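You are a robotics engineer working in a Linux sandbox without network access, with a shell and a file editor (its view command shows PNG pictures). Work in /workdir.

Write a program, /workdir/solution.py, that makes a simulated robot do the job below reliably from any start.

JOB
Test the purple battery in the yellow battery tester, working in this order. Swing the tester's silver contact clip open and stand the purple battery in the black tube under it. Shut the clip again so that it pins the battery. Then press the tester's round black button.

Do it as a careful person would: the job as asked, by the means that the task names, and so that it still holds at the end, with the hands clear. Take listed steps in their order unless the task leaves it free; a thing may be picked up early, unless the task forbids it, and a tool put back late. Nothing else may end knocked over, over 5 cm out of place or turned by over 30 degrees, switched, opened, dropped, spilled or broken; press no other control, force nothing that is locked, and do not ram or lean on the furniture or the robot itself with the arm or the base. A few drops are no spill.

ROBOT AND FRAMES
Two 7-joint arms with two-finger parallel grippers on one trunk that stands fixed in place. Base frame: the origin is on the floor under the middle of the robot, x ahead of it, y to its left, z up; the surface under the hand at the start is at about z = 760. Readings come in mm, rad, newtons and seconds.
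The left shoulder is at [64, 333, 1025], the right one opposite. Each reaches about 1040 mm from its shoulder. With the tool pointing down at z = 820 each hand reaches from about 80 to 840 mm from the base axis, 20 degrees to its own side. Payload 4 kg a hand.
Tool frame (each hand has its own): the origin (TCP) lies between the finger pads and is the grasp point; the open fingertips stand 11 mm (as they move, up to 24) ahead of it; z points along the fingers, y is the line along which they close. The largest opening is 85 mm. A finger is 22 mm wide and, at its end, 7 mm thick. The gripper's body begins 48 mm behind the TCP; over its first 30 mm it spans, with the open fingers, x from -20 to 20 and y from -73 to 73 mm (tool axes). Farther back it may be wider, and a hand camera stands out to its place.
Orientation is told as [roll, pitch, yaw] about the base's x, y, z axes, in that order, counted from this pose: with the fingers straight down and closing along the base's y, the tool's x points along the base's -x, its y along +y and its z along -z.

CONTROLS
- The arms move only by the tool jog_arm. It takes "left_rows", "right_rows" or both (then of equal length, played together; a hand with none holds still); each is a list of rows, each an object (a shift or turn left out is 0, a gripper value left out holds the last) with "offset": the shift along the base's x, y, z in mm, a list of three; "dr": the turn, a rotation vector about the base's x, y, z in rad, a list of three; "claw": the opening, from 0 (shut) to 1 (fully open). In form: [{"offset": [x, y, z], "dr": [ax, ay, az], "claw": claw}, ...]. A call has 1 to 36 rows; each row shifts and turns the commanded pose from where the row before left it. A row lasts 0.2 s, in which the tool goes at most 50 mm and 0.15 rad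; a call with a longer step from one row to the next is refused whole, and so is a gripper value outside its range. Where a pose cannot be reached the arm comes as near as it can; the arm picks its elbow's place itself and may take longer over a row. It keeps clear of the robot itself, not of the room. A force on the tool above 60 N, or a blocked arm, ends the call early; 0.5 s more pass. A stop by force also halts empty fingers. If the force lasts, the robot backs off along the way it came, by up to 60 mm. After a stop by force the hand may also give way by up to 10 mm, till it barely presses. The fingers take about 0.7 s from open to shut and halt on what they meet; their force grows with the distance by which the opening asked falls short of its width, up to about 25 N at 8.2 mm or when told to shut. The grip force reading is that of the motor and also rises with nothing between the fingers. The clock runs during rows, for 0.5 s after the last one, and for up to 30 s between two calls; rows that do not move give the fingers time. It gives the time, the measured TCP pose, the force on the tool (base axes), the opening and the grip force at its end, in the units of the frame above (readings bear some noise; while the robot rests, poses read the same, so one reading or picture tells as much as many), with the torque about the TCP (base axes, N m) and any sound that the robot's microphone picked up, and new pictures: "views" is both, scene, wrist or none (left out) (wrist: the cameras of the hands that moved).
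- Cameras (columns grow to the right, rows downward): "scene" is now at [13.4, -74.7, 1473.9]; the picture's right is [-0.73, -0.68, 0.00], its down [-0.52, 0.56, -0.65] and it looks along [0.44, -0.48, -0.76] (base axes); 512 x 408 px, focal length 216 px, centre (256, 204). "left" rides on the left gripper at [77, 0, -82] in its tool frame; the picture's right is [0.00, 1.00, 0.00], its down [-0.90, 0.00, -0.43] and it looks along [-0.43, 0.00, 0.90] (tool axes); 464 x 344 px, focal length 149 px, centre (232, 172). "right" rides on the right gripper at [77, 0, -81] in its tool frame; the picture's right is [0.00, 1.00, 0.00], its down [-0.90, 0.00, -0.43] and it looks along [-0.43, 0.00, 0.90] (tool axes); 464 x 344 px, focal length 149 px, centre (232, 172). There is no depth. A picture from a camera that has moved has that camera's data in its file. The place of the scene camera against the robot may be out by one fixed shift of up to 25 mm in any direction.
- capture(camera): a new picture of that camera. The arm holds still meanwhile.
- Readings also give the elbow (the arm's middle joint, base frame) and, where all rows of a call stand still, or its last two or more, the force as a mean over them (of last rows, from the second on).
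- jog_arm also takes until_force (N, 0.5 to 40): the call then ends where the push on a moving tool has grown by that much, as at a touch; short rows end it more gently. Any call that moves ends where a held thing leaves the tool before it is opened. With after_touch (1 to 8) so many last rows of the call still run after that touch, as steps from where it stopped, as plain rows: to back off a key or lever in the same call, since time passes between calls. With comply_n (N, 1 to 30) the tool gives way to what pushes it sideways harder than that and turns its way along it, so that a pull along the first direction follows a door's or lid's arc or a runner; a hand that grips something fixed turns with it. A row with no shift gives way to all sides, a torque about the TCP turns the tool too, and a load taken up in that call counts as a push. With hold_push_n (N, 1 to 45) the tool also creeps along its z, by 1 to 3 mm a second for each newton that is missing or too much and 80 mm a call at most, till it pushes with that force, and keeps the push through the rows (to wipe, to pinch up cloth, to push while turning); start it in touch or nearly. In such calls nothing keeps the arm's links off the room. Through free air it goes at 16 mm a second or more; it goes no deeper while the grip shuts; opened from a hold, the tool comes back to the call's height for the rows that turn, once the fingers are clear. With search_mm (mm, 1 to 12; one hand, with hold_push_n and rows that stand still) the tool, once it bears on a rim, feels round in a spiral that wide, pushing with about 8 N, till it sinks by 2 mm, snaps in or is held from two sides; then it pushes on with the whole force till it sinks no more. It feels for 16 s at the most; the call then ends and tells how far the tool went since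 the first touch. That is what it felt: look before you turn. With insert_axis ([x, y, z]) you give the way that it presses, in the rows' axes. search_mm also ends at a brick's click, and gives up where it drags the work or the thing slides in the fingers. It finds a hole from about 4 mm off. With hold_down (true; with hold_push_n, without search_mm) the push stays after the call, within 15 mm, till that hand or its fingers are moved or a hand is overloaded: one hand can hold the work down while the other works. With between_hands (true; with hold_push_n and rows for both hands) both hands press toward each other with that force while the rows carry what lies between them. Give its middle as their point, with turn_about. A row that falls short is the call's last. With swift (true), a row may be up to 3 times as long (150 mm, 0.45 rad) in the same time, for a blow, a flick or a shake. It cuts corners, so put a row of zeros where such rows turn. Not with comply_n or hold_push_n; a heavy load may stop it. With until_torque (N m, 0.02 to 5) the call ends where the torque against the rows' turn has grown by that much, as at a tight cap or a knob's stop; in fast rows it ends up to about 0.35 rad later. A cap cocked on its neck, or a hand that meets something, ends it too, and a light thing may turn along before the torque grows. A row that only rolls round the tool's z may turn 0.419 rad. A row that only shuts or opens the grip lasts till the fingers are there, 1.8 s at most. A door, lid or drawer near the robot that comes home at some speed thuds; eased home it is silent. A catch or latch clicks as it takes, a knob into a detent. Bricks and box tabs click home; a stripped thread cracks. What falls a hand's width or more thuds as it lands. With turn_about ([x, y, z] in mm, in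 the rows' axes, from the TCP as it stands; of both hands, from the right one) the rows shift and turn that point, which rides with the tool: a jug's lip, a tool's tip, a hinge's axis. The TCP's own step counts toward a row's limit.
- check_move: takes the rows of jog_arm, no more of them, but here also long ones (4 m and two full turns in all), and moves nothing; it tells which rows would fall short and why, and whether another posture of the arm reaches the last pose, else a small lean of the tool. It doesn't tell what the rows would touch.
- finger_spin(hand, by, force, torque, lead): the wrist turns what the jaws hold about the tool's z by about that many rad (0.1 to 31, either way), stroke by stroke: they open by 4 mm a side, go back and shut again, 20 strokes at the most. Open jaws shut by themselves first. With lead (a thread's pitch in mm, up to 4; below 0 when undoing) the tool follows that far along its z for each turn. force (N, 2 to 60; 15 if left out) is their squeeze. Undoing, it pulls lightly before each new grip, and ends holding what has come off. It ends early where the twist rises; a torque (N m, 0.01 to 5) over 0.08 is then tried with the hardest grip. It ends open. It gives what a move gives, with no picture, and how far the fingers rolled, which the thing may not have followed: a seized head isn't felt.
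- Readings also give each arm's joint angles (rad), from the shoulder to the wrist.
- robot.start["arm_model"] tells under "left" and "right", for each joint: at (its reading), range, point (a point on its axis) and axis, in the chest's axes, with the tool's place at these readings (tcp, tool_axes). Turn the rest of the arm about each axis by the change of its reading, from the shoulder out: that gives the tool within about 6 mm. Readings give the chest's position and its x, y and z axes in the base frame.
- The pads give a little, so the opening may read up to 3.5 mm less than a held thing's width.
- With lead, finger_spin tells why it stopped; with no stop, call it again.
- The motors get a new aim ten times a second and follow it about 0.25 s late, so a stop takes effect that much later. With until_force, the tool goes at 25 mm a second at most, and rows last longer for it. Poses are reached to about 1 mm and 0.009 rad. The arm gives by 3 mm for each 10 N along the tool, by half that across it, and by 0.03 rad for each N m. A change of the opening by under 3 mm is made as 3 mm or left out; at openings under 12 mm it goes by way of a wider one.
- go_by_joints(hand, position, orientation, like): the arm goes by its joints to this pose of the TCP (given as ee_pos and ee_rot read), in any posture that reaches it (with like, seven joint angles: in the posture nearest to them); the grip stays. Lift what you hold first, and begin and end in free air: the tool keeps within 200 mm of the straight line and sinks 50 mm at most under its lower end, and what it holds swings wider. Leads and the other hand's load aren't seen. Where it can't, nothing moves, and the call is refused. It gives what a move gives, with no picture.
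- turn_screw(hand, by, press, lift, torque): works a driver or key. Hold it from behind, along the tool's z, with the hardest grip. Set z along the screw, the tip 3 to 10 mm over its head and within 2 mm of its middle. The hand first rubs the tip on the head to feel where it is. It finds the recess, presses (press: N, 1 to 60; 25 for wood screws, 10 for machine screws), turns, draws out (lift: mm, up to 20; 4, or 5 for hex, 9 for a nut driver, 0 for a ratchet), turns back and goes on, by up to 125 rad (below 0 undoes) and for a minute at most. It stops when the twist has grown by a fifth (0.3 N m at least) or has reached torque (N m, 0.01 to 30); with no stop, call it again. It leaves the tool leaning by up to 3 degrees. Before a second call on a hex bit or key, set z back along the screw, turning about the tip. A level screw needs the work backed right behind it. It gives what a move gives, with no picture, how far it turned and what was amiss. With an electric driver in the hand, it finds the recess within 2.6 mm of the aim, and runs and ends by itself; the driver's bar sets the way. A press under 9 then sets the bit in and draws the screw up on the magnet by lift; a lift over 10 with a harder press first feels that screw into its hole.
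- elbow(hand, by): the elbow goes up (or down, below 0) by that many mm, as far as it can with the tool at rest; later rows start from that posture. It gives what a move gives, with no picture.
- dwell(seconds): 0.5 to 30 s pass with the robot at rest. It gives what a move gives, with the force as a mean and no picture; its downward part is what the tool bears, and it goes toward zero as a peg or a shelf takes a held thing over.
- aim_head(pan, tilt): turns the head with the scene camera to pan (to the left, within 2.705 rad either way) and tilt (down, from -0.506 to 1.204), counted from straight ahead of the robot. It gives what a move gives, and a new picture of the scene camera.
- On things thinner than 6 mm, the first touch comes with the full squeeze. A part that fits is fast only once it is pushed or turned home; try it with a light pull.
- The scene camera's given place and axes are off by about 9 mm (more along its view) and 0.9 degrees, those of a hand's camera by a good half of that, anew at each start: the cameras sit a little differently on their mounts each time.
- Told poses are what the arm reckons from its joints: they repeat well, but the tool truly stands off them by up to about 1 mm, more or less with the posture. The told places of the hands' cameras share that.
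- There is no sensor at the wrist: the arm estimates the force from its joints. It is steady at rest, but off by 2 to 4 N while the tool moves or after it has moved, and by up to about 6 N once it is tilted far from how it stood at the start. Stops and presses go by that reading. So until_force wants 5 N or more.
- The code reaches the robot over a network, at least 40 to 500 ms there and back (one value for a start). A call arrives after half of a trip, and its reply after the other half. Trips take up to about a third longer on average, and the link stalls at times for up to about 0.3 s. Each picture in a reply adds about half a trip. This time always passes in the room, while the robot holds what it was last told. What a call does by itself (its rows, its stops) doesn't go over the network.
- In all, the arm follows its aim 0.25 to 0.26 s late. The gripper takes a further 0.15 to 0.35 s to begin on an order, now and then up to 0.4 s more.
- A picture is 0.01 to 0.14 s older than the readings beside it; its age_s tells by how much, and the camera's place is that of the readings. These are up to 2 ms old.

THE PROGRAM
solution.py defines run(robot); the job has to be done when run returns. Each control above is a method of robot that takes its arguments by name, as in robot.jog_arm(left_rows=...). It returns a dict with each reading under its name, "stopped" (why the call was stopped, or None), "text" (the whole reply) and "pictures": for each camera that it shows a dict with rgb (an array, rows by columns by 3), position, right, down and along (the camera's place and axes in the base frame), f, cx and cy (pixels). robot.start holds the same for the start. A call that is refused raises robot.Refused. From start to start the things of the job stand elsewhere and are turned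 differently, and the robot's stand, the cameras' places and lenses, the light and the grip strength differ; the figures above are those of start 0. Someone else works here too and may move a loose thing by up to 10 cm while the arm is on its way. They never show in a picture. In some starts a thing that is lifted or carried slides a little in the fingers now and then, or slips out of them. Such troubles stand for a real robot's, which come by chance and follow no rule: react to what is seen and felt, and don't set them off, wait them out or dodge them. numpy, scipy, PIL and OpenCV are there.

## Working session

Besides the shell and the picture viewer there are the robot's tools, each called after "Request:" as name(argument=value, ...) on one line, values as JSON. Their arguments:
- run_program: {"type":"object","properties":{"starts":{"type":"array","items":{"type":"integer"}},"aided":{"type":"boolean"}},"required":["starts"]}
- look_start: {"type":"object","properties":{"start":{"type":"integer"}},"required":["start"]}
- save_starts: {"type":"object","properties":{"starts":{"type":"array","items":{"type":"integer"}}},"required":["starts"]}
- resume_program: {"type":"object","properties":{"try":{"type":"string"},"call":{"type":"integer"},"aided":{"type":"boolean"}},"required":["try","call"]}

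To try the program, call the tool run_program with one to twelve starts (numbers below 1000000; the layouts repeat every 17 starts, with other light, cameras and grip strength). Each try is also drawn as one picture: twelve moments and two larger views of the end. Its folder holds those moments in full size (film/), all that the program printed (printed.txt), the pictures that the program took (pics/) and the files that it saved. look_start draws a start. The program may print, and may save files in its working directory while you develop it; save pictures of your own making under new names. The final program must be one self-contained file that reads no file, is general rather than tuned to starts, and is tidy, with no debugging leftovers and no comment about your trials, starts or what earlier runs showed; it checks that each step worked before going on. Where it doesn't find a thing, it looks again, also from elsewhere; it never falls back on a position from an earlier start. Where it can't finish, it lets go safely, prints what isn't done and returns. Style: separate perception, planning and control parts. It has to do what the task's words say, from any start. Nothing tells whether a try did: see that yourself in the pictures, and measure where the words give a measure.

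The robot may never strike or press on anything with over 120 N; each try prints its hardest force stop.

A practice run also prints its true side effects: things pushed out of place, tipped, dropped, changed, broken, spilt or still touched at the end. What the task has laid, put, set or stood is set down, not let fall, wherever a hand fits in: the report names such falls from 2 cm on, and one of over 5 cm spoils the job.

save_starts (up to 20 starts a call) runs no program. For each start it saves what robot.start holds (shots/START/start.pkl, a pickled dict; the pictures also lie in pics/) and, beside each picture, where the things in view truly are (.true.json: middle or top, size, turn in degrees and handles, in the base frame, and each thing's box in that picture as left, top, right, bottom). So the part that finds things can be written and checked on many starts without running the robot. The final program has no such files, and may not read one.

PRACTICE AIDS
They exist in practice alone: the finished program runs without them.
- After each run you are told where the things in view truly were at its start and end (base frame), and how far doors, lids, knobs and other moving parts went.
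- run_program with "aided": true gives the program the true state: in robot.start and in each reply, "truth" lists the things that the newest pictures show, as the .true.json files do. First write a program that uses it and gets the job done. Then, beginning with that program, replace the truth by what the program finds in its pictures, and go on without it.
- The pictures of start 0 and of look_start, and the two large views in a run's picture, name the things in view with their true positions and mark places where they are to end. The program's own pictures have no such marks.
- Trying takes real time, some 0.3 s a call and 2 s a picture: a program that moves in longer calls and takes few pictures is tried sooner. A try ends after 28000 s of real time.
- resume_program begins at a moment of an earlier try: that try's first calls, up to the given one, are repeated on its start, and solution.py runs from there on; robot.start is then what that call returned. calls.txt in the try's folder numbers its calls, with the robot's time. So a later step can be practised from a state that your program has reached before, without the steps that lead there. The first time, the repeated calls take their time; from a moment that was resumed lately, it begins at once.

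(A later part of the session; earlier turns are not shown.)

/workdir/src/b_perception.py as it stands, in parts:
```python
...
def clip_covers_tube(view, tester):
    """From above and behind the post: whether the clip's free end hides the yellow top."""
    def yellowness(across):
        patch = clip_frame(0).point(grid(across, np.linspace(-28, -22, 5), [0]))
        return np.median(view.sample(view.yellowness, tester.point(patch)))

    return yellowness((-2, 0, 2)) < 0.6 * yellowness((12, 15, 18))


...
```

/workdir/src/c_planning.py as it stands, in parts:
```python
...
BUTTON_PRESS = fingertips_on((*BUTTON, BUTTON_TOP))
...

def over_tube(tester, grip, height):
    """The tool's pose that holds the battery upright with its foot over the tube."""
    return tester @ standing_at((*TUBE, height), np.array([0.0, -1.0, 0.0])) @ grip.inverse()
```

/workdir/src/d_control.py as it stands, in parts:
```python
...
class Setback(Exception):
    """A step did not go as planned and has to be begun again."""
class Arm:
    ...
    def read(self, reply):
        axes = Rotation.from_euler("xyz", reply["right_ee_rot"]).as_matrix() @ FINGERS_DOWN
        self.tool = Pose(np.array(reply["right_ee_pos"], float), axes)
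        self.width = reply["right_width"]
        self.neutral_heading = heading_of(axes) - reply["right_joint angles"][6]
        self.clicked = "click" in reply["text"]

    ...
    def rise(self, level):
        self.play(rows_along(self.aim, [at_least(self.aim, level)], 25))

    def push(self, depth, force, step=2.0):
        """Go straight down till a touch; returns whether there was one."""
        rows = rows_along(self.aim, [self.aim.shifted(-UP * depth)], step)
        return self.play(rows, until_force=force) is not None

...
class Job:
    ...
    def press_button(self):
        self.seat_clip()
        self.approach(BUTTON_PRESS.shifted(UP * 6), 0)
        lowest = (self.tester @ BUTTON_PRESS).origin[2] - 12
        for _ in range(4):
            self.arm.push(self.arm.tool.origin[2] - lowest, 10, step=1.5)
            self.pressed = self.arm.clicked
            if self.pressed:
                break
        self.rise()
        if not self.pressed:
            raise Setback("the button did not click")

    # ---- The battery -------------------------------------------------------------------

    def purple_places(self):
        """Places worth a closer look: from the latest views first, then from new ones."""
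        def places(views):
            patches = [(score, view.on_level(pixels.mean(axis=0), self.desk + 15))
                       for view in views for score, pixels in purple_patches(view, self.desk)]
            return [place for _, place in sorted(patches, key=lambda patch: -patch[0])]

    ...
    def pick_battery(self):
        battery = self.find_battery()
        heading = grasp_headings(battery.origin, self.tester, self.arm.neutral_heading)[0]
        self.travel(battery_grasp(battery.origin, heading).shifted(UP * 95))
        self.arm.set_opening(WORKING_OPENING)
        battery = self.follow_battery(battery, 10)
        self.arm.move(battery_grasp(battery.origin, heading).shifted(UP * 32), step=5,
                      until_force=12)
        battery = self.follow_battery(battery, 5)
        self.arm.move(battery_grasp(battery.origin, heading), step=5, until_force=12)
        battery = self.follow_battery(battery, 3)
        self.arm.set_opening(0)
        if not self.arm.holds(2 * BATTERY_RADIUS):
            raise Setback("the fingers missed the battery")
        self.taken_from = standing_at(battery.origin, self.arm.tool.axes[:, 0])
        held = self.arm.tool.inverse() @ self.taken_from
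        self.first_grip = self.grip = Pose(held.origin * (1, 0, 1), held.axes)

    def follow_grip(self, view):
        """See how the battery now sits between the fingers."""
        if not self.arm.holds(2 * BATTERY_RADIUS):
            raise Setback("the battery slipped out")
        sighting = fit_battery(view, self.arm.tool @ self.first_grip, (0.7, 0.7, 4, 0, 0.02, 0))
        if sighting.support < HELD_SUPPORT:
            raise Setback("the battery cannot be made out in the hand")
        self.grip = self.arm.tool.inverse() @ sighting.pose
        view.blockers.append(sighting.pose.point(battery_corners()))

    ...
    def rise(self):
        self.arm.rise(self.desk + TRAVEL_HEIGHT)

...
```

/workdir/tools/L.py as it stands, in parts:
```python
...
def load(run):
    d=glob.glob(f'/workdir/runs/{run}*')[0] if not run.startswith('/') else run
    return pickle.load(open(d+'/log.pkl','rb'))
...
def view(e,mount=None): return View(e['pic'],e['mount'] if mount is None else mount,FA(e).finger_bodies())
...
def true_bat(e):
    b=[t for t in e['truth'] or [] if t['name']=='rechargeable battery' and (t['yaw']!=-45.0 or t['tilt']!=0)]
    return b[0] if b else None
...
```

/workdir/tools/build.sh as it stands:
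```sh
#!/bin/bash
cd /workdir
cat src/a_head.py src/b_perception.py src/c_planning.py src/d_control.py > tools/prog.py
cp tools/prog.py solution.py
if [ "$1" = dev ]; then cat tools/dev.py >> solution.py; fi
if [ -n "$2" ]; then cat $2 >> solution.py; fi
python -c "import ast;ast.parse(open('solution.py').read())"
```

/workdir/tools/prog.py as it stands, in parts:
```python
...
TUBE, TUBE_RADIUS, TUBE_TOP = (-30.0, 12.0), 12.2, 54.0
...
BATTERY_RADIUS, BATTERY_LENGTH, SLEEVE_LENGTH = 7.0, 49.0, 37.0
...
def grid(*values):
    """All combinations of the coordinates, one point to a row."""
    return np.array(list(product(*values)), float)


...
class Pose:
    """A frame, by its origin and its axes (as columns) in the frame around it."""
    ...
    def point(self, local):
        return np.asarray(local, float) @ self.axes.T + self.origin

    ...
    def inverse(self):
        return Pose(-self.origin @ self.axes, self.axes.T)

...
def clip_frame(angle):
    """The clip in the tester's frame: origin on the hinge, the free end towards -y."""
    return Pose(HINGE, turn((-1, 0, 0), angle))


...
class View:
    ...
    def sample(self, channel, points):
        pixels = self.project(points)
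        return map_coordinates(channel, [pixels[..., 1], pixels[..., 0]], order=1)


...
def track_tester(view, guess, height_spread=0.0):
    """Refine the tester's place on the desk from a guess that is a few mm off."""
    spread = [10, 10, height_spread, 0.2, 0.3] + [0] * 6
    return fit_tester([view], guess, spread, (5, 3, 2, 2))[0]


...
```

View /workdir/out/sheet.png

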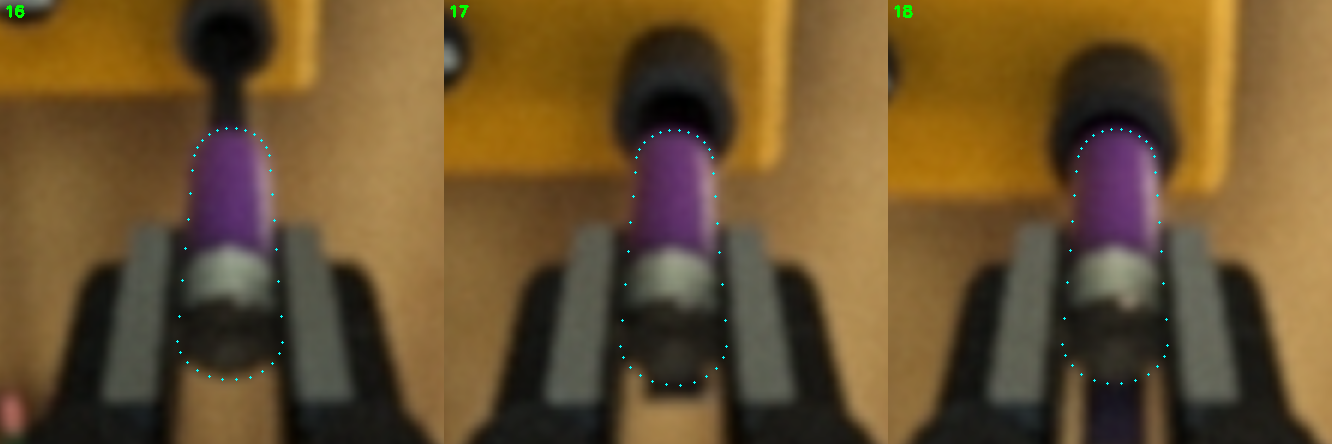

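```bash
cd /workdir && python - <<'E'
p='src/d_control.py'; s=open(p).read()
a=s.index('        lowest = (self.tester @ BUTTON_PRESS)'); b=s.index('    # ---- The battery')
s=s[:a]+'''        lowest = (self.tester @ BUTTON_PRESS).origin[2] - 18
        for force in (24, 40):
            self.arm.push(self.arm.tool.origin[2] - lowest, force, step=1.5)
            self.pressed = self.arm.clicked
            if self.pressed:
                break
        self.rise()
        if not self.pressed:
            raise Setback("the button did not click")

'''+s[b:]
s=s.replace('''        held = self.arm.tool.inverse() @ self.taken_from
        self.first_grip = self.grip = Pose(held.origin * (1, 0, 1), held.axes)
''','''        self.first_grip = self.grip = grip_on(self.arm.tool, self.taken_from)
''').replace("self.grip = self.arm.tool.inverse() @ sighting.pose","self.grip = grip_on(self.arm.tool, sighting.pose)")
open(p,'w').write(s)
p='src/c_planning.py'; s=open(p).read()
s=s.replace('''def over_tube(''','''def grip_on(tool, battery):
    """The held battery in the tool's frame; the jaws centre it on their closing line."""
    held = tool.inverse() @ battery
    return Pose(held.origin * (1, 0, 1), held.axes)


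def over_tube(''')
open(p,'w').write(s)
E
tools/build.sh dev
```

```text
(no output)
```

Request:
run_program(starts=[8,10,11,12,13,14,15,16], aided=true)

```text
start 8: the program ran to its end; ended at 125 s after 94 calls; force stops 0; side effects: none; picture: runs/012_start8/film.png
truly, at the start (base frame, mm): tester contact clip middle [453.0, -523.0, 840.0], turned to -0.0 degrees (shut 0.0, open 100.0); rechargeable battery middle [494.0, -386.0, 785.0], turned -151.0 degrees; tester well top [454.0, -522.0, 790.0], turned -45.0 degrees; test button middle [488.0, -565.0, 791.0], slid to -0.0 (shut 0.0, open 2.0); rechargeable battery middle [283.0, -566.0, 785.0], turned -45.0 degrees; battery tester middle [467.0, -551.0, 799.0], turned -45.0 degrees; stapler arm middle [242.0, -778.0, 801.0], turned to -0.0 degrees (shut 0.0, open 9.0); play button middle [548.0, -760.0, 803.0], slid to -0.0 (shut 0.0, open 2.0); stapler middle [241.0, -778.0, 776.0], turned -25.0 degrees; erase button middle [521.0, -787.0, 803.0], slid to -0.0 (shut 0.0, open 2.0); blunt pencil middle [654.0, -443.0, 764.0], turned -135.0 degrees; answering machine middle [580.0, -763.0, 781.0], turned -135.0 degrees; blunt pencil middle [667.0, -456.0, 764.0], turned -135.0 degrees
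truly, at the end (base frame, mm): tester contact clip middle [453.0, -522.0, 841.0], turned to 3.8 degrees (shut 0.0, open 100.0); rechargeable battery middle [454.0, -521.0, 815.0], turned -162.0 degrees; tester well top [455.0, -521.0, 790.0], turned -45.0 degrees; test button middle [488.0, -565.0, 791.0], slid to -0.0 (shut 0.0, open 2.0); battery tester middle [467.0, -551.0, 799.0], turned -45.0 degrees; rechargeable battery middle [283.0, -566.0, 785.0], turned -45.0 degrees; play button middle [548.0, -760.0, 803.0], slid to -0.0 (shut 0.0, open 2.0); answering machine middle [580.0, -763.0, 781.0], turned -135.0 degrees; blunt pencil middle [654.0, -443.0, 764.0], turned -135.0 degrees; blunt pencil middle [667.0, -456.0, 764.0], turned -135.0 degrees; blunt pencil middle [680.0, -469.0, 764.0], turned -135.0 degrees; blunt pencil middle [692.0, -481.0, 764.0], turned -135.0 degrees; shavings drawer middle [830.0, -476.0, 776.0], slid to 0.0 (shut 0.0, open 50.0); electric pencil sharpener middle [849.0, -495.0, 810.0], turned -135.0 degrees; desk calendar middle [517.0, -983.0, 825.0], turned -145.0 degrees; coins drawer middle [681.0, -892.0, 1099.0], slid to 0.0 (shut 0.0, open 125.0)
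truly, parts that move: tester contact clip turns from 0 (shut) to 100 (open) degrees: -0 at the start, -0 to 100 on the way, 3.8 at the end; test button slides from 0 (shut) to 2 (open) mm: -0 at the start, -0 to 2.5 on the way, -0 at the end; stapler arm turns from 0 (shut) to 9 (open) degrees: -0 at the start, -0 to -0 on the way, -0 at the end; play button slides from 0 (shut) to 2 (open) mm: -0 at the start, -0 to -0 on the way, -0 at the end; erase button slides from 0 (shut) to 2 (open) mm: -0 at the start, -0 to -0 on the way, -0 at the end; shavings drawer slides from 0 (shut) to 50 (open) mm: 0 at the start, 0 to 0 on the way, 0 at the end; coins drawer slides from 0 (shut) to 125 (open) mm: 0 at the start, 0 to 0 on the way, 0 at the end; fuses drawer slides from 0 (shut) to 125 (open) mm: 0 at the start, 0 to 0 on the way, 0 at the end
Next: open the clip.
Next: stand the battery in the tube.
Next: shut the clip.
Next: press the button.
Done: the battery is pinned in the tester and the button was pressed.

start 10: the program ran to its end; ended at 137 s after 94 calls; force stops 0; side effects: none; picture: runs/012_start10/film.png
truly, at the start (base frame, mm): tester contact clip middle [422.0, -492.0, 840.0], turned to -0.0 degrees (shut 0.0, open 100.0); rechargeable battery middle [351.0, -459.0, 785.0], turned -67.0 degrees; tester well top [423.0, -491.0, 790.0], turned -45.0 degrees; test button middle [457.0, -535.0, 791.0], slid to -0.0 (shut 0.0, open 2.0); battery tester middle [436.0, -520.0, 799.0], turned -45.0 degrees; rechargeable battery middle [252.0, -535.0, 785.0], turned -45.0 degrees; rechargeable battery middle [767.0, -279.0, 785.0], turned -45.0 degrees; rechargeable battery middle [799.0, -247.0, 785.0], turned -45.0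 degrees; play button middle [548.0, -760.0, 803.0], slid to -0.0 (shut 0.0, open 2.0); erase button middle [521.0, -787.0, 803.0], slid to -0.0 (shut 0.0, open 2.0); stapler arm middle [242.0, -778.0, 801.0], turned to -0.0 degrees (shut 0.0, open 9.0); answering machine middle [580.0, -764.0, 781.0], turned -135.0 degrees; blunt pencil middle [654.0, -443.0, 764.0], turned -135.0 degrees; stapler middle [240.0, -778.0, 776.0], turned -25.0 degrees; blunt pencil middle [667.0, -456.0, 764.0], turned -135.0 degrees
truly, at the end (base frame, mm): tester contact clip middle [421.0, -492.0, 841.0], turned to 3.8 degrees (shut 0.0, open 100.0); rechargeable battery middle [421.0, -491.0, 815.0], turned -45.0 degrees; tester well top [422.0, -491.0, 790.0], turned -44.0 degrees; test button middle [457.0, -534.0, 791.0], slid to -0.0 (shut 0.0, open 2.0); battery tester middle [435.0, -520.0, 799.0], turned -44.0 degrees; rechargeable battery middle [252.0, -535.0, 785.0], turned -45.0 degrees; play button middle [548.0, -760.0, 803.0], slid to -0.0 (shut 0.0, open 2.0); blunt pencil middle [654.0, -443.0, 764.0], turned -135.0 degrees; blunt pencil middle [667.0, -456.0, 764.0], turned -135.0 degrees; answering machine middle [580.0, -764.0, 781.0], turned -135.0 degrees; stapler arm middle [242.0, -778.0, 801.0], turned to -0.0 degrees (shut 0.0, open 9.0); blunt pencil middle [680.0, -469.0, 764.0], turned -135.0 degrees; stapler middle [240.0, -778.0, 776.0], turned -25.0 degrees; blunt pencil middle [692.0, -482.0, 764.0], turned -135.0 degrees; rechargeable battery middle [767.0, -279.0, 785.0], turned -45.0 degrees; rechargeable battery middle [799.0, -247.0, 785.0], turned -45.0 degrees
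truly, parts that move: tester contact clip turns from 0 (shut) to 100 (open) degrees: -0 at the start, -0 to 100 on the way, 3.8 at the end; test button slides from 0 (shut) to 2 (open) mm: -0 at the start, -0 to 1.8 on the way, -0 at the end; play button slides from 0 (shut) to 2 (open) mm: -0 at the start, -0 to -0 on the way, -0 at the end; erase button slides from 0 (shut) to 2 (open) mm: -0 at the start, -0 to -0 on the way, -0 at the end; stapler arm turns from 0 (shut) to 9 (open) degrees: -0 at the start, -0 to -0 on the way, -0 at the end; shavings drawer slides from 0 (shut) to 50 (open) mm: 0 at the start, 0 to 0 on the way, 0 at the end
Next: open the clip.
Next: stand the battery in the tube.
Next: shut the clip.
Next: press the button.
Done: the battery is pinned in the tester and the button was pressed.

start 11: the program ran to its end; ended at 138 s after 94 calls; force stops 0; side effects: none; picture: runs/012_start11/film.png
truly, at the start (base frame, mm): tester contact clip middle [483.0, -479.0, 840.0], turned to -0.0 degrees (shut 0.0, open 100.0); rechargeable battery middle [406.0, -356.0, 785.0], turned -165.0 degrees; tester well top [484.0, -478.0, 790.0], turned -45.0 degrees; test button middle [518.0, -522.0, 791.0], slid to -0.0 (shut 0.0, open 2.0); rechargeable battery middle [313.0, -522.0, 785.0], turned -45.0 degrees; battery tester middle [497.0, -508.0, 799.0], turned -45.0 degrees; stapler arm middle [207.0, -743.0, 801.0], turned to -0.0 degrees (shut 0.0, open 9.0); play button middle [513.0, -725.0, 803.0], slid to -0.0 (shut 0.0, open 2.0); erase button middle [486.0, -751.0, 803.0], slid to -0.0 (shut 0.0, open 2.0); stapler middle [205.0, -742.0, 776.0], turned -25.0 degrees; blunt pencil middle [619.0, -408.0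, 764.0], turned -135.0 degrees; blunt pencil middle [632.0, -420.0, 764.0], turned -135.0 degrees; answering machine middle [545.0, -728.0, 781.0], turned -135.0 degrees; blunt pencil middle [644.0, -433.0, 764.0], turned -135.0 degrees; blunt pencil middle [657.0, -446.0, 764.0], turned -135.0 degrees
truly, at the end (base frame, mm): tester contact clip middle [481.0, -480.0, 841.0], turned to 3.8 degrees (shut 0.0, open 100.0); rechargeable battery middle [483.0, -480.0, 815.0], turned -167.0 degrees; tester well top [482.0, -479.0, 790.0], turned -45.0 degrees; test button middle [516.0, -523.0, 791.0], slid to -0.0 (shut 0.0, open 2.0); battery tester middle [495.0, -509.0, 799.0], turned -45.0 degrees; rechargeable battery middle [313.0, -522.0, 785.0], turned -45.0 degrees; play button middle [513.0, -725.0, 803.0], slid to -0.0 (shut 0.0, open 2.0); blunt pencil middle [619.0, -408.0, 764.0], turned -135.0 degrees; blunt pencil middle [632.0, -420.0, 764.0], turned -135.0 degrees; blunt pencil middle [644.0, -433.0, 764.0], turned -135.0 degrees; answering machine middle [545.0, -728.0, 781.0], turned -135.0 degrees; blunt pencil middle [657.0, -446.0, 764.0], turned -135.0 degrees; shavings drawer middle [795.0, -441.0, 776.0], slid to 0.0 (shut 0.0, open 50.0); electric pencil sharpener middle [813.0, -459.0, 810.0], turned -135.0 degrees; fuses drawer middle [740.0, -763.0, 1099.0], slid to 0.0 (shut 0.0, open 125.0); rechargeable battery middle [732.0, -244.0, 785.0], turned -45.0 degrees
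truly, parts that move: tester contact clip turns from 0 (shut) to 100 (open) degrees: -0 at the start, -0 to 100 on the way, 3.8 at the end; test button slides from 0 (shut) to 2 (open) mm: -0 at the start, -0 to 2.5 on the way, -0 at the end; stapler arm turns from 0 (shut) to 9 (open) degrees: -0 at the start, -0 to -0 on the way, -0 at the end; play button slides from 0 (shut) to 2 (open) mm: -0 at the start, -0 to -0 on the way, -0 at the end; erase button slides from 0 (shut) to 2 (open) mm: -0 at the start, -0 to -0 on the way, -0 at the end; shavings drawer slides from 0 (shut) to 50 (open) mm: 0 at the start, 0 to 0 on the way, 0 at the end; fuses drawer slides from 0 (shut) to 125 (open) mm: 0 at the start, 0 to 0 on the way, 0 at the end; keys drawer slides from 0 (shut) to 125 (open) mm: 0 at the start, 0 to 0 on the way, 0 at the end
Next: open the clip.
Next: stand the battery in the tube.
Next: shut the clip.
Next: press the button.
Done: the battery is pinned in the tester and the button was pressed.

start 12: the program ran to its end; ended at 142 s after 94 calls; force stops 0; side effects: none; picture: runs/012_start12/film.png
truly, at the start (base frame, mm): tester contact clip middle [475.0, -545.0, 840.0], turned to -0.0 degrees (shut 0.0, open 100.0); rechargeable battery middle [552.0, -324.0, 785.0], turned 79.0 degrees; tester well top [476.0, -544.0, 790.0], turned -45.0 degrees; test button middle [510.0, -587.0, 791.0], slid to -0.0 (shut 0.0, open 2.0); rechargeable battery middle [305.0, -587.0, 785.0], turned -45.0 degrees; battery tester middle [489.0, -573.0, 799.0], turned -45.0 degrees; play button middle [513.0, -725.0, 803.0], slid to -0.0 (shut 0.0, open 2.0); erase button middle [486.0, -751.0, 803.0], slid to -0.0 (shut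 0.0, open 2.0); answering machine middle [545.0, -728.0, 781.0], turned -135.0 degrees; stapler arm middle [207.0, -743.0, 801.0], turned to -0.0 degrees (shut 0.0, open 9.0); blunt pencil middle [619.0, -408.0, 764.0], turned -135.0 degrees; blunt pencil middle [632.0, -420.0, 764.0], turned -135.0 degrees; stapler middle [205.0, -742.0, 776.0], turned -25.0 degrees; blunt pencil middle [644.0, -433.0, 764.0], turned -135.0 degrees; blunt pencil middle [657.0, -446.0, 764.0], turned -135.0 degrees; coins drawer middle [646.0, -857.0, 1099.0], slid to 0.0 (shut 0.0, open 125.0)
truly, at the end (base frame, mm): tester contact clip middle [475.0, -546.0, 841.0], turned to 3.8 degrees (shut 0.0, open 100.0); rechargeable battery middle [476.0, -544.0, 815.0], turned 84.0 degrees; tester well top [476.0, -545.0, 790.0], turned -43.0 degrees; test button middle [512.0, -587.0, 791.0], slid to -0.0 (shut 0.0, open 2.0); battery tester middle [490.0, -574.0, 799.0], turned -43.0 degrees; play button middle [513.0, -725.0, 803.0], slid to -0.0 (shut 0.0, open 2.0); erase button middle [486.0, -751.0, 803.0], slid to -0.0 (shut 0.0, open 2.0); answering machine middle [545.0, -728.0, 781.0], turned -135.0 degrees; rechargeable battery middle [305.0, -587.0, 785.0], turned -45.0 degrees; blunt pencil middle [632.0, -420.0, 764.0], turned -135.0 degrees; blunt pencil middle [644.0, -433.0, 764.0], turned -135.0 degrees; blunt pencil middle [619.0, -408.0, 764.0], turned -135.0 degrees; blunt pencil middle [657.0, -446.0, 764.0], turned -135.0 degrees; answering machine cord middle [667.0, -846.0, 786.0]; desk calendar middle [481.0, -947.0, 825.0], turned -145.0 degrees; coins drawer middle [646.0, -857.0, 1099.0], slid to 0.0 (shut 0.0, open 125.0)
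truly, parts that move: tester contact clip turns from 0 (shut) to 100 (open) degrees: -0 at the start, -0 to 100 on the way, 3.8 at the end; test button slides from 0 (shut) to 2 (open) mm: -0 at the start, -0 to 1.9 on the way, -0 at the end; play button slides from 0 (shut) to 2 (open) mm: -0 at the start, -0 to -0 on the way, -0 at the end; erase button slides from 0 (shut) to 2 (open) mm: -0 at the start, -0 to -0 on the way, -0 at the end; stapler arm turns from 0 (shut) to 9 (open) degrees: -0 at the start, -0 to -0 on the way, -0 at the end; coins drawer slides from 0 (shut) to 125 (open) mm: 0 at the start, 0 to 0 on the way, 0 at the end; shavings drawer slides from 0 (shut) to 50 (open) mm: 0 at the start, 0 to 0 on the way, 0 at the end; fuses drawer slides from 0 (shut) to 125 (open) mm: 0 at the start, 0 to 0 on the way, 0 at the end
Next: open the clip.
Next: stand the battery in the tube.
Next: shut the clip.
Next: press the button.
Done: the battery is pinned in the tester and the button was pressed.

start 13: the program ran to its end; ended at 135 s after 94 calls; force stops 0; side effects: none; picture: runs/012_start13/film.png
truly, at the start (base frame, mm): tester contact clip middle [339.0, -623.0, 840.0], turned to -0.0 degrees (shut 0.0, open 100.0); rechargeable battery middle [509.0, -389.0, 785.0], turned -136.0 degrees; tester well top [340.0, -622.0, 790.0], turned -45.0 degrees; test button middle [374.0, -666.0, 791.0], slid to -0.0 (shut 0.0, open 2.0); battery tester middle [352.0, -652.0, 799.0], turned -45.0 degrees; play button middle [478.0, -760.0, 803.0], slid to -0.0 (shut 0.0, open 2.0); erase button middle [451.0, -787.0, 803.0], slid to -0.0 (shut 0.0, open 2.0); fuses drawer middle [705.0, -798.0, 1099.0], slid to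 0.0 (shut 0.0, open 125.0); blunt pencil middle [584.0, -443.0, 764.0], turned -135.0 degrees; blunt pencil middle [596.0, -456.0, 764.0], turned -135.0 degrees; blunt pencil middle [609.0, -469.0, 764.0], turned -135.0 degrees; blunt pencil middle [622.0, -481.0, 764.0], turned -135.0 degrees; coins drawer middle [611.0, -892.0, 1099.0], slid to 0.0 (shut 0.0, open 125.0); answering machine middle [509.0, -763.0, 781.0], turned -135.0 degrees; rechargeable battery middle [169.0, -666.0, 785.0], turned -45.0 degrees; keys drawer middle [799.0, -704.0, 1099.0], slid to 0.0 (shut 0.0, open 125.0)
truly, at the end (base frame, mm): tester contact clip middle [338.0, -623.0, 841.0], turned to 3.9 degrees (shut 0.0, open 100.0); rechargeable battery middle [339.0, -622.0, 815.0], turned -135.0 degrees; tester well top [339.0, -622.0, 790.0], turned -43.0 degrees; test button middle [374.0, -665.0, 791.0], slid to -0.0 (shut 0.0, open 2.0); battery tester middle [353.0, -651.0, 799.0], turned -43.0 degrees; erase button middle [451.0, -787.0, 803.0], slid to -0.0 (shut 0.0, open 2.0); rechargeable battery middle [169.0, -666.0, 785.0], turned -45.0 degrees; play button middle [478.0, -760.0, 803.0], slid to -0.0 (shut 0.0, open 2.0); answering machine middle [509.0, -763.0, 781.0], turned -135.0 degrees; desk calendar middle [446.0, -983.0, 825.0], turned -145.0 degrees; blunt pencil middle [584.0, -443.0, 764.0], turned -135.0 degrees; blunt pencil middle [596.0, -456.0, 764.0], turned -135.0 degrees; blunt pencil middle [609.0, -469.0, 764.0], turned -135.0 degrees; blunt pencil middle [622.0, -481.0, 764.0], turned -135.0 degrees; answering machine cord middle [631.0, -881.0, 786.0]; coins drawer middle [611.0, -892.0, 1099.0], slid to 0.0 (shut 0.0, open 125.0)
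truly, parts that move: tester contact clip turns from 0 (shut) to 100 (open) degrees: -0 at the start, -0 to 100 on the way, 3.9 at the end; test button slides from 0 (shut) to 2 (open) mm: -0 at the start, -0 to 2.5 on the way, -0 at the end; play button slides from 0 (shut) to 2 (open) mm: -0 at the start, -0 to -0 on the way, -0 at the end; erase button slides from 0 (shut) to 2 (open) mm: -0 at the start, -0 to -0 on the way, -0 at the end; fuses drawer slides from 0 (shut) to 125 (open) mm: 0 at the start, 0 to 0 on the way, 0 at the end; coins drawer slides from 0 (shut) to 125 (open) mm: 0 at the start, 0 to 0 on the way, 0 at the end; keys drawer slides from 0 (shut) to 125 (open) mm: 0 at the start, 0 to 0 on the way, 0 at the end; stapler arm turns from 0 (shut) to 9 (open) degrees: -0 at the start, -0 to -0 on the way, -0 at the end
Next: open the clip.
Next: stand the battery in the tube.
Next: shut the clip.
Next: press the button.
Done: the battery is pinned in the tester and the button was pressed.

start 14: the program ran to its end; ended at 140 s after 94 calls; force stops 0; side effects: none; picture: runs/012_start14/film.png
truly, at the start (base frame, mm): tester contact clip middle [437.0, -507.0, 840.0], turned to -0.0 degrees (shut 0.0, open 100.0); rechargeable battery middle [339.0, -475.0, 785.0], turned 7.0 degrees; tester well top [438.0, -506.0, 790.0], turned -45.0 degrees; test button middle [472.0, -550.0, 791.0], slid to -0.0 (shut 0.0, open 2.0); battery tester middle [451.0, -536.0, 799.0], turned -45.0 degrees; rechargeable battery middle [267.0, -550.0, 785.0], turned -45.0 degrees; play button middle [548.0, -760.0, 803.0], slid to -0.0 (shut 0.0, open 2.0); blunt pencil middle [654.0, -443.0, 764.0], turned -135.0 degrees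; blunt pencil middle [667.0, -456.0, 764.0], turned -135.0 degrees; erase button middle [521.0, -787.0, 803.0], slid to -0.0 (shut 0.0, open 2.0); blunt pencil middle [680.0, -469.0, 764.0], turned -135.0 degrees; blunt pencil middle [692.0, -482.0, 764.0], turned -135.0 degrees; answering machine middle [580.0, -764.0, 781.0], turned -135.0 degrees; fuses drawer middle [775.0, -798.0, 1099.0], slid to 0.0 (shut 0.0, open 125.0); coins drawer middle [681.0, -892.0, 1099.0], slid to 0.0 (shut 0.0, open 125.0); stapler arm middle [242.0, -778.0, 801.0], turned to -0.0 degrees (shut 0.0, open 9.0)
truly, at the end (base frame, mm): tester contact clip middle [436.0, -508.0, 841.0], turned to 3.8 degrees (shut 0.0, open 100.0); rechargeable battery middle [437.0, -507.0, 815.0], turned 4.0 degrees; tester well top [437.0, -507.0, 790.0], turned -44.0 degrees; test button middle [472.0, -550.0, 791.0], slid to -0.0 (shut 0.0, open 2.0); battery tester middle [451.0, -536.0, 799.0], turned -44.0 degrees; rechargeable battery middle [267.0, -550.0, 785.0], turned -45.0 degrees; play button middle [548.0, -760.0, 803.0], slid to -0.0 (shut 0.0, open 2.0); answering machine middle [580.0, -764.0, 781.0], turned -135.0 degrees; blunt pencil middle [654.0, -443.0, 764.0], turned -135.0 degrees; blunt pencil middle [667.0, -456.0, 764.0], turned -135.0 degrees; blunt pencil middle [680.0, -469.0, 764.0], turned -135.0 degrees; blunt pencil middle [692.0, -482.0, 764.0], turned -135.0 degrees; shavings drawer middle [830.0, -476.0, 776.0], slid to 0.0 (shut 0.0, open 50.0); electric pencil sharpener middle [849.0, -495.0, 810.0], turned -135.0 degrees
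truly, parts that move: tester contact clip turns from 0 (shut) to 100 (open) degrees: -0 at the start, -0 to 100 on the way, 3.8 at the end; test button slides from 0 (shut) to 2 (open) mm: -0 at the start, -0 to 1.7 on the way, -0 at the end; play button slides from 0 (shut) to 2 (open) mm: -0 at the start, -0 to -0 on the way, -0 at the end; erase button slides from 0 (shut) to 2 (open) mm: -0 at the start, -0 to -0 on the way, -0 at the end; fuses drawer slides from 0 (shut) to 125 (open) mm: 0 at the start, 0 to 0 on the way, 0 at the end; coins drawer slides from 0 (shut) to 125 (open) mm: 0 at the start, 0 to 0 on the way, 0 at the end; stapler arm turns from 0 (shut) to 9 (open) degrees: -0 at the start, -0 to -0 on the way, -0 at the end; shavings drawer slides from 0 (shut) to 50 (open) mm: 0 at the start, 0 to 0 on the way, 0 at the end
Next: open the clip.
Next: stand the battery in the tube.
Next: shut the clip.
Next: press the button.
Done: the battery is pinned in the tester and the button was pressed.

start 15: the program ran to its end; ended at 125 s after 94 calls; force stops 0; side effects: none; picture: runs/012_start15/film.png
truly, at the start (base frame, mm): tester contact clip middle [387.0, -528.0, 840.0], turned to -0.0 degrees (shut 0.0, open 100.0); rechargeable battery middle [481.0, -352.0, 785.0], turned -92.0 degrees; tester well top [388.0, -527.0, 790.0], turned -45.0 degrees; test button middle [422.0, -570.0, 791.0], slid to -0.0 (shut 0.0, open 2.0); battery tester middle [401.0, -556.0, 799.0], turned -45.0 degrees; rechargeable battery middle [217.0, -571.0, 785.0], turned -45.0 degrees; blunt pencil middle [619.0, -478.0, 764.0], turned -135.0 degrees; blunt pencil middle [632.0, -491.0, 764.0], turned -135.0 degrees; blunt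 pencil middle [644.0, -504.0, 764.0], turned -135.0 degrees; blunt pencil middle [657.0, -517.0, 764.0], turned -135.0 degrees
truly, at the end (base frame, mm): tester contact clip middle [387.0, -528.0, 841.0], turned to 3.8 degrees (shut 0.0, open 100.0); rechargeable battery middle [389.0, -526.0, 815.0], turned -91.0 degrees; tester well top [388.0, -527.0, 790.0], turned -44.0 degrees; test button middle [423.0, -571.0, 791.0], slid to -0.0 (shut 0.0, open 2.0); battery tester middle [401.0, -557.0, 799.0], turned -44.0 degrees; rechargeable battery middle [217.0, -571.0, 785.0], turned -45.0 degrees; blunt pencil middle [619.0, -478.0, 764.0], turned -135.0 degrees; blunt pencil middle [632.0, -491.0, 764.0], turned -135.0 degrees; answering machine middle [545.0, -799.0, 781.0], turned -135.0 degrees; blunt pencil middle [644.0, -504.0, 764.0], turned -135.0 degrees; blunt pencil middle [657.0, -517.0, 764.0], turned -135.0 degrees; shavings drawer middle [795.0, -511.0, 776.0], slid to 0.0 (shut 0.0, open 50.0)
truly, parts that move: tester contact clip turns from 0 (shut) to 100 (open) degrees: -0 at the start, -0 to 100 on the way, 3.8 at the end; test button slides from 0 (shut) to 2 (open) mm: -0 at the start, -0 to 1.7 on the way, -0 at the end; play button slides from 0 (shut) to 2 (open) mm: -0 at the start, -0 to -0 on the way, -0 at the end; erase button slides from 0 (shut) to 2 (open) mm: -0 at the start, -0 to -0 on the way, -0 at the end; stapler arm turns from 0 (shut) to 9 (open) degrees: -0 at the start, -0 to -0 on the way, -0 at the end; shavings drawer slides from 0 (shut) to 50 (open) mm: 0 at the start, 0 to 0 on the way, 0 at the end; fuses drawer slides from 0 (shut) to 125 (open) mm: 0 at the start, 0 to 0 on the way, 0 at the end
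Next: open the clip.
Next: stand the battery in the tube.
Next: shut the clip.
Next: press the button.
Done: the battery is pinned in the tester and the button was pressed.

start 16: the program ran to its end; ended at 151 s after 94 calls; force stops 0; side effects: none; picture: runs/012_start16/film.png
truly, at the start (base frame, mm): tester contact clip middle [448.0, -584.0, 840.0], turned to -0.0 degrees (shut 0.0, open 100.0); rechargeable battery middle [378.0, -419.0, 785.0], turned -49.0 degrees; tester well top [449.0, -583.0, 790.0], turned -45.0 degrees; test button middle [483.0, -627.0, 791.0], slid to -0.0 (shut 0.0, open 2.0); battery tester middle [462.0, -613.0, 799.0], turned -45.0 degrees; rechargeable battery middle [278.0, -627.0, 785.0], turned -45.0 degrees; play button middle [548.0, -760.0, 803.0], slid to -0.0 (shut 0.0, open 2.0); erase button middle [521.0, -787.0, 803.0], slid to -0.0 (shut 0.0, open 2.0); stapler arm middle [242.0, -778.0, 801.0], turned to -0.0 degrees (shut 0.0, open 9.0); blunt pencil middle [654.0, -443.0, 764.0], turned -135.0 degrees; blunt pencil middle [667.0, -456.0, 764.0], turned -135.0 degrees; answering machine middle [580.0, -764.0, 781.0], turned -135.0 degrees; blunt pencil middle [680.0, -469.0, 764.0], turned -135.0 degrees
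truly, at the end (base frame, mm): tester contact clip middle [446.0, -585.0, 841.0], turned to 3.8 degrees (shut 0.0, open 100.0); rechargeable battery middle [448.0, -584.0, 815.0], turned -53.0 degrees; tester well top [447.0, -584.0, 790.0], turned -43.0 degrees; test button middle [483.0, -626.0, 791.0], slid to -0.0 (shut 0.0, open 2.0); battery tester middle [461.0, -613.0, 799.0], turned -43.0 degrees; play button middle [548.0, -760.0, 803.0], slid to -0.0 (shut 0.0, open 2.0); rechargeable battery middle [278.0, -627.0, 785.0], turned -45.0 degrees; erase button middle [521.0, -787.0, 803.0], slid to -0.0 (shut 0.0, open 2.0); answering machine middle [580.0, -764.0, 781.0], turned -135.0 degrees; blunt pencil middle [654.0, -443.0, 764.0], turned -135.0 degrees; blunt pencil middle [667.0, -456.0, 764.0], turned -135.0 degrees; blunt pencil middle [680.0, -469.0, 764.0], turned -135.0 degrees; blunt pencil middle [692.0, -482.0, 764.0], turned -135.0 degrees; desk calendar middle [516.0, -983.0, 825.0], turned -145.0 degrees; answering machine cord middle [702.0, -882.0, 786.0]; coins drawer middle [681.0, -892.0, 1099.0], slid to 0.0 (shut 0.0, open 125.0)
truly, parts that move: tester contact clip turns from 0 (shut) to 100 (open) degrees: -0 at the start, -0 to 100 on the way, 3.8 at the end; test button slides from 0 (shut) to 2 (open) mm: -0 at the start, -0 to 2.4 on the way, -0 at the end; play button slides from 0 (shut) to 2 (open) mm: -0 at the start, -0 to -0 on the way, -0 at the end; erase button slides from 0 (shut) to 2 (open) mm: -0 at the start, -0 to -0 on the way, -0 at the end; stapler arm turns from 0 (shut) to 9 (open) degrees: -0 at the start, -0 to -0 on the way, -0 at the end; shavings drawer slides from 0 (shut) to 50 (open) mm: 0 at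 the start, 0 to 0 on the way, 0 at the end; coins drawer slides from 0 (shut) to 125 (open) mm: 0 at the start, 0 to 0 on the way, 0 at the end; fuses drawer slides from 0 (shut) to 125 (open) mm: 0 at the start, 0 to 0 on the way, 0 at the end
Next: open the clip.
Next: stand the battery in the tube.
Next: shut the clip.
Next: press the button.
Done: the battery is pinned in the tester and the button was pressed.
```

```bash
cd /workdir && export OMP_NUM_THREADS=1 OPENBLAS_NUM_THREADS=1 && cat > tools/an2.py <<'E'
import sys;sys.path.insert(0,'/workdir/tools')
from L import *
for d in sorted(sum((glob.glob(f'/workdir/runs/{a}*') for a in sys.argv[1:]),[])):
    L,C=load(d); desk=L[-1]['desk']; o=[d.split('/')[-1]]
    if L[0]['truth'] is not None:
        P=[tuple(true_bat(e)['centre'][:2]) for e in L if true_bat(e) and not e['grip'] and true_bat(e)['centre'][2]<800]
        o.append(f'bat {sorted(set(P),key=P.index)}')
    o.append('ins '+','.join(f"{c['right_ee_pos'][2]-desk:.0f}" for c in C if c['tag'].endswith('insert_battery/push')))
    cov=[];tub=[];k=0
    for e,nx in zip(L,L[1:]+[None]):
        if 'look_at_tester' in e['tag']:
            v=view(e);T=track_tester(v,Pose(*e['tester'])).pose
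            if e['tool'][1][2,0]>0.3:
                y=lambda a:np.median(v.sample(v.yellowness,T.point(clip_frame(0).point(grid(a,np.linspace(-28,-22,5),[0])))))
                cov.append(y((-2,0,2))/y((12,15,18)))
            else:
                front = grid(TUBE[0] + np.arange(-3, 4), [TUBE[1] - BATTERY_RADIUS],TUBE_TOP + np.arange(0, 14))
                tub.append(np.percentile(v.sample(v.purpleness,T.point(front)),70))
    o+=['cov',str(np.array(cov)),'tube',str(np.array(tub))]
    print(*o)
E
python tools/an2.py 011 012
```

```text
011_start1 bat [(415.0, -394.0)] ins 87 cov [0.   0.99 0.98 0.07 0.03] tube [-0.1  -0.04  0.26  0.26  0.27]
011_start2 bat [(535.0, -325.0)] ins 83 cov [0.07 0.97 0.96 0.11 0.11] tube [ 0.   -0.01  0.43  0.38  0.39]
011_start3 bat [(448.0, -577.0)] ins 83 cov [0.02 0.96 0.97 0.1  0.1 ] tube [0.   0.   0.36 0.35 0.36]
011_start4 bat [(508.0, -419.0)] ins 83 cov [0.09 0.97 0.95 0.2  0.22] tube [-0.01 -0.    0.43  0.39  0.38]
011_start6 bat [(496.0, -314.0)] ins 83 cov [0.06 0.99 0.99 0.19 0.14] tube [-0.    0.    0.31  0.29  0.3 ]
011_start7 bat [(255.0, -501.0)] ins 83 cov [0.22 0.97 0.97 0.24 0.21] tube [-0.03 -0.03  0.43  0.42  0.42]
012_start10 bat [(351.0, -459.0)] ins 83 cov [0.07 0.98 0.96 0.08 0.11] tube [-0.    0.03  0.27  0.27  0.28]
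012_start11 bat [(406.0, -356.0)] ins 83 cov [0.08 0.97 0.96 0.08 0.08] tube [-0.01 -0.    0.35  0.38  0.36]
012_start12 bat [(552.0, -324.0)] ins 83 cov [0.28 0.97 0.98 0.37 0.36] tube [-0.01 -0.    0.36  0.43  0.38]
012_start13 bat [(509.0, -389.0)] ins 83 cov [0.11 1.01 0.99 0.25 0.29] tube [-0.01  0.01  0.31  0.32  0.33]
012_start14 bat [(339.0, -475.0)] ins 83 cov [0.01 0.88 0.89 0.01 0.02] tube [0.04 0.04 0.44 0.44 0.44]
012_start15 bat [(481.0, -352.0)] ins 88 cov [0.08 0.96 0.97 0.12 0.18] tube [-0.01  0.    0.38  0.4   0.37]
012_start16 bat [(378.0, -419.0)] ins 83 cov [0.   0.95 0.94 0.   0.  ] tube [0.02 0.03 0.25 0.31 0.23]
012_start8 bat [(494.0, -386.0)] ins 84 cov [0.   0.96 0.96 0.1  0.1 ] tube [-0.01  0.01  0.41  0.36  0.37]
```

```bash
cd /workdir && sed -i 's/for force in (24, 40):/for force in (30, 40):/' src/d_control.py && sed -i 's/< 0.6 \* yellowness((12/< 0.65 * yellowness((12/' src/b_perception.py && tools/build.sh dev
```

```text
(no output)
```

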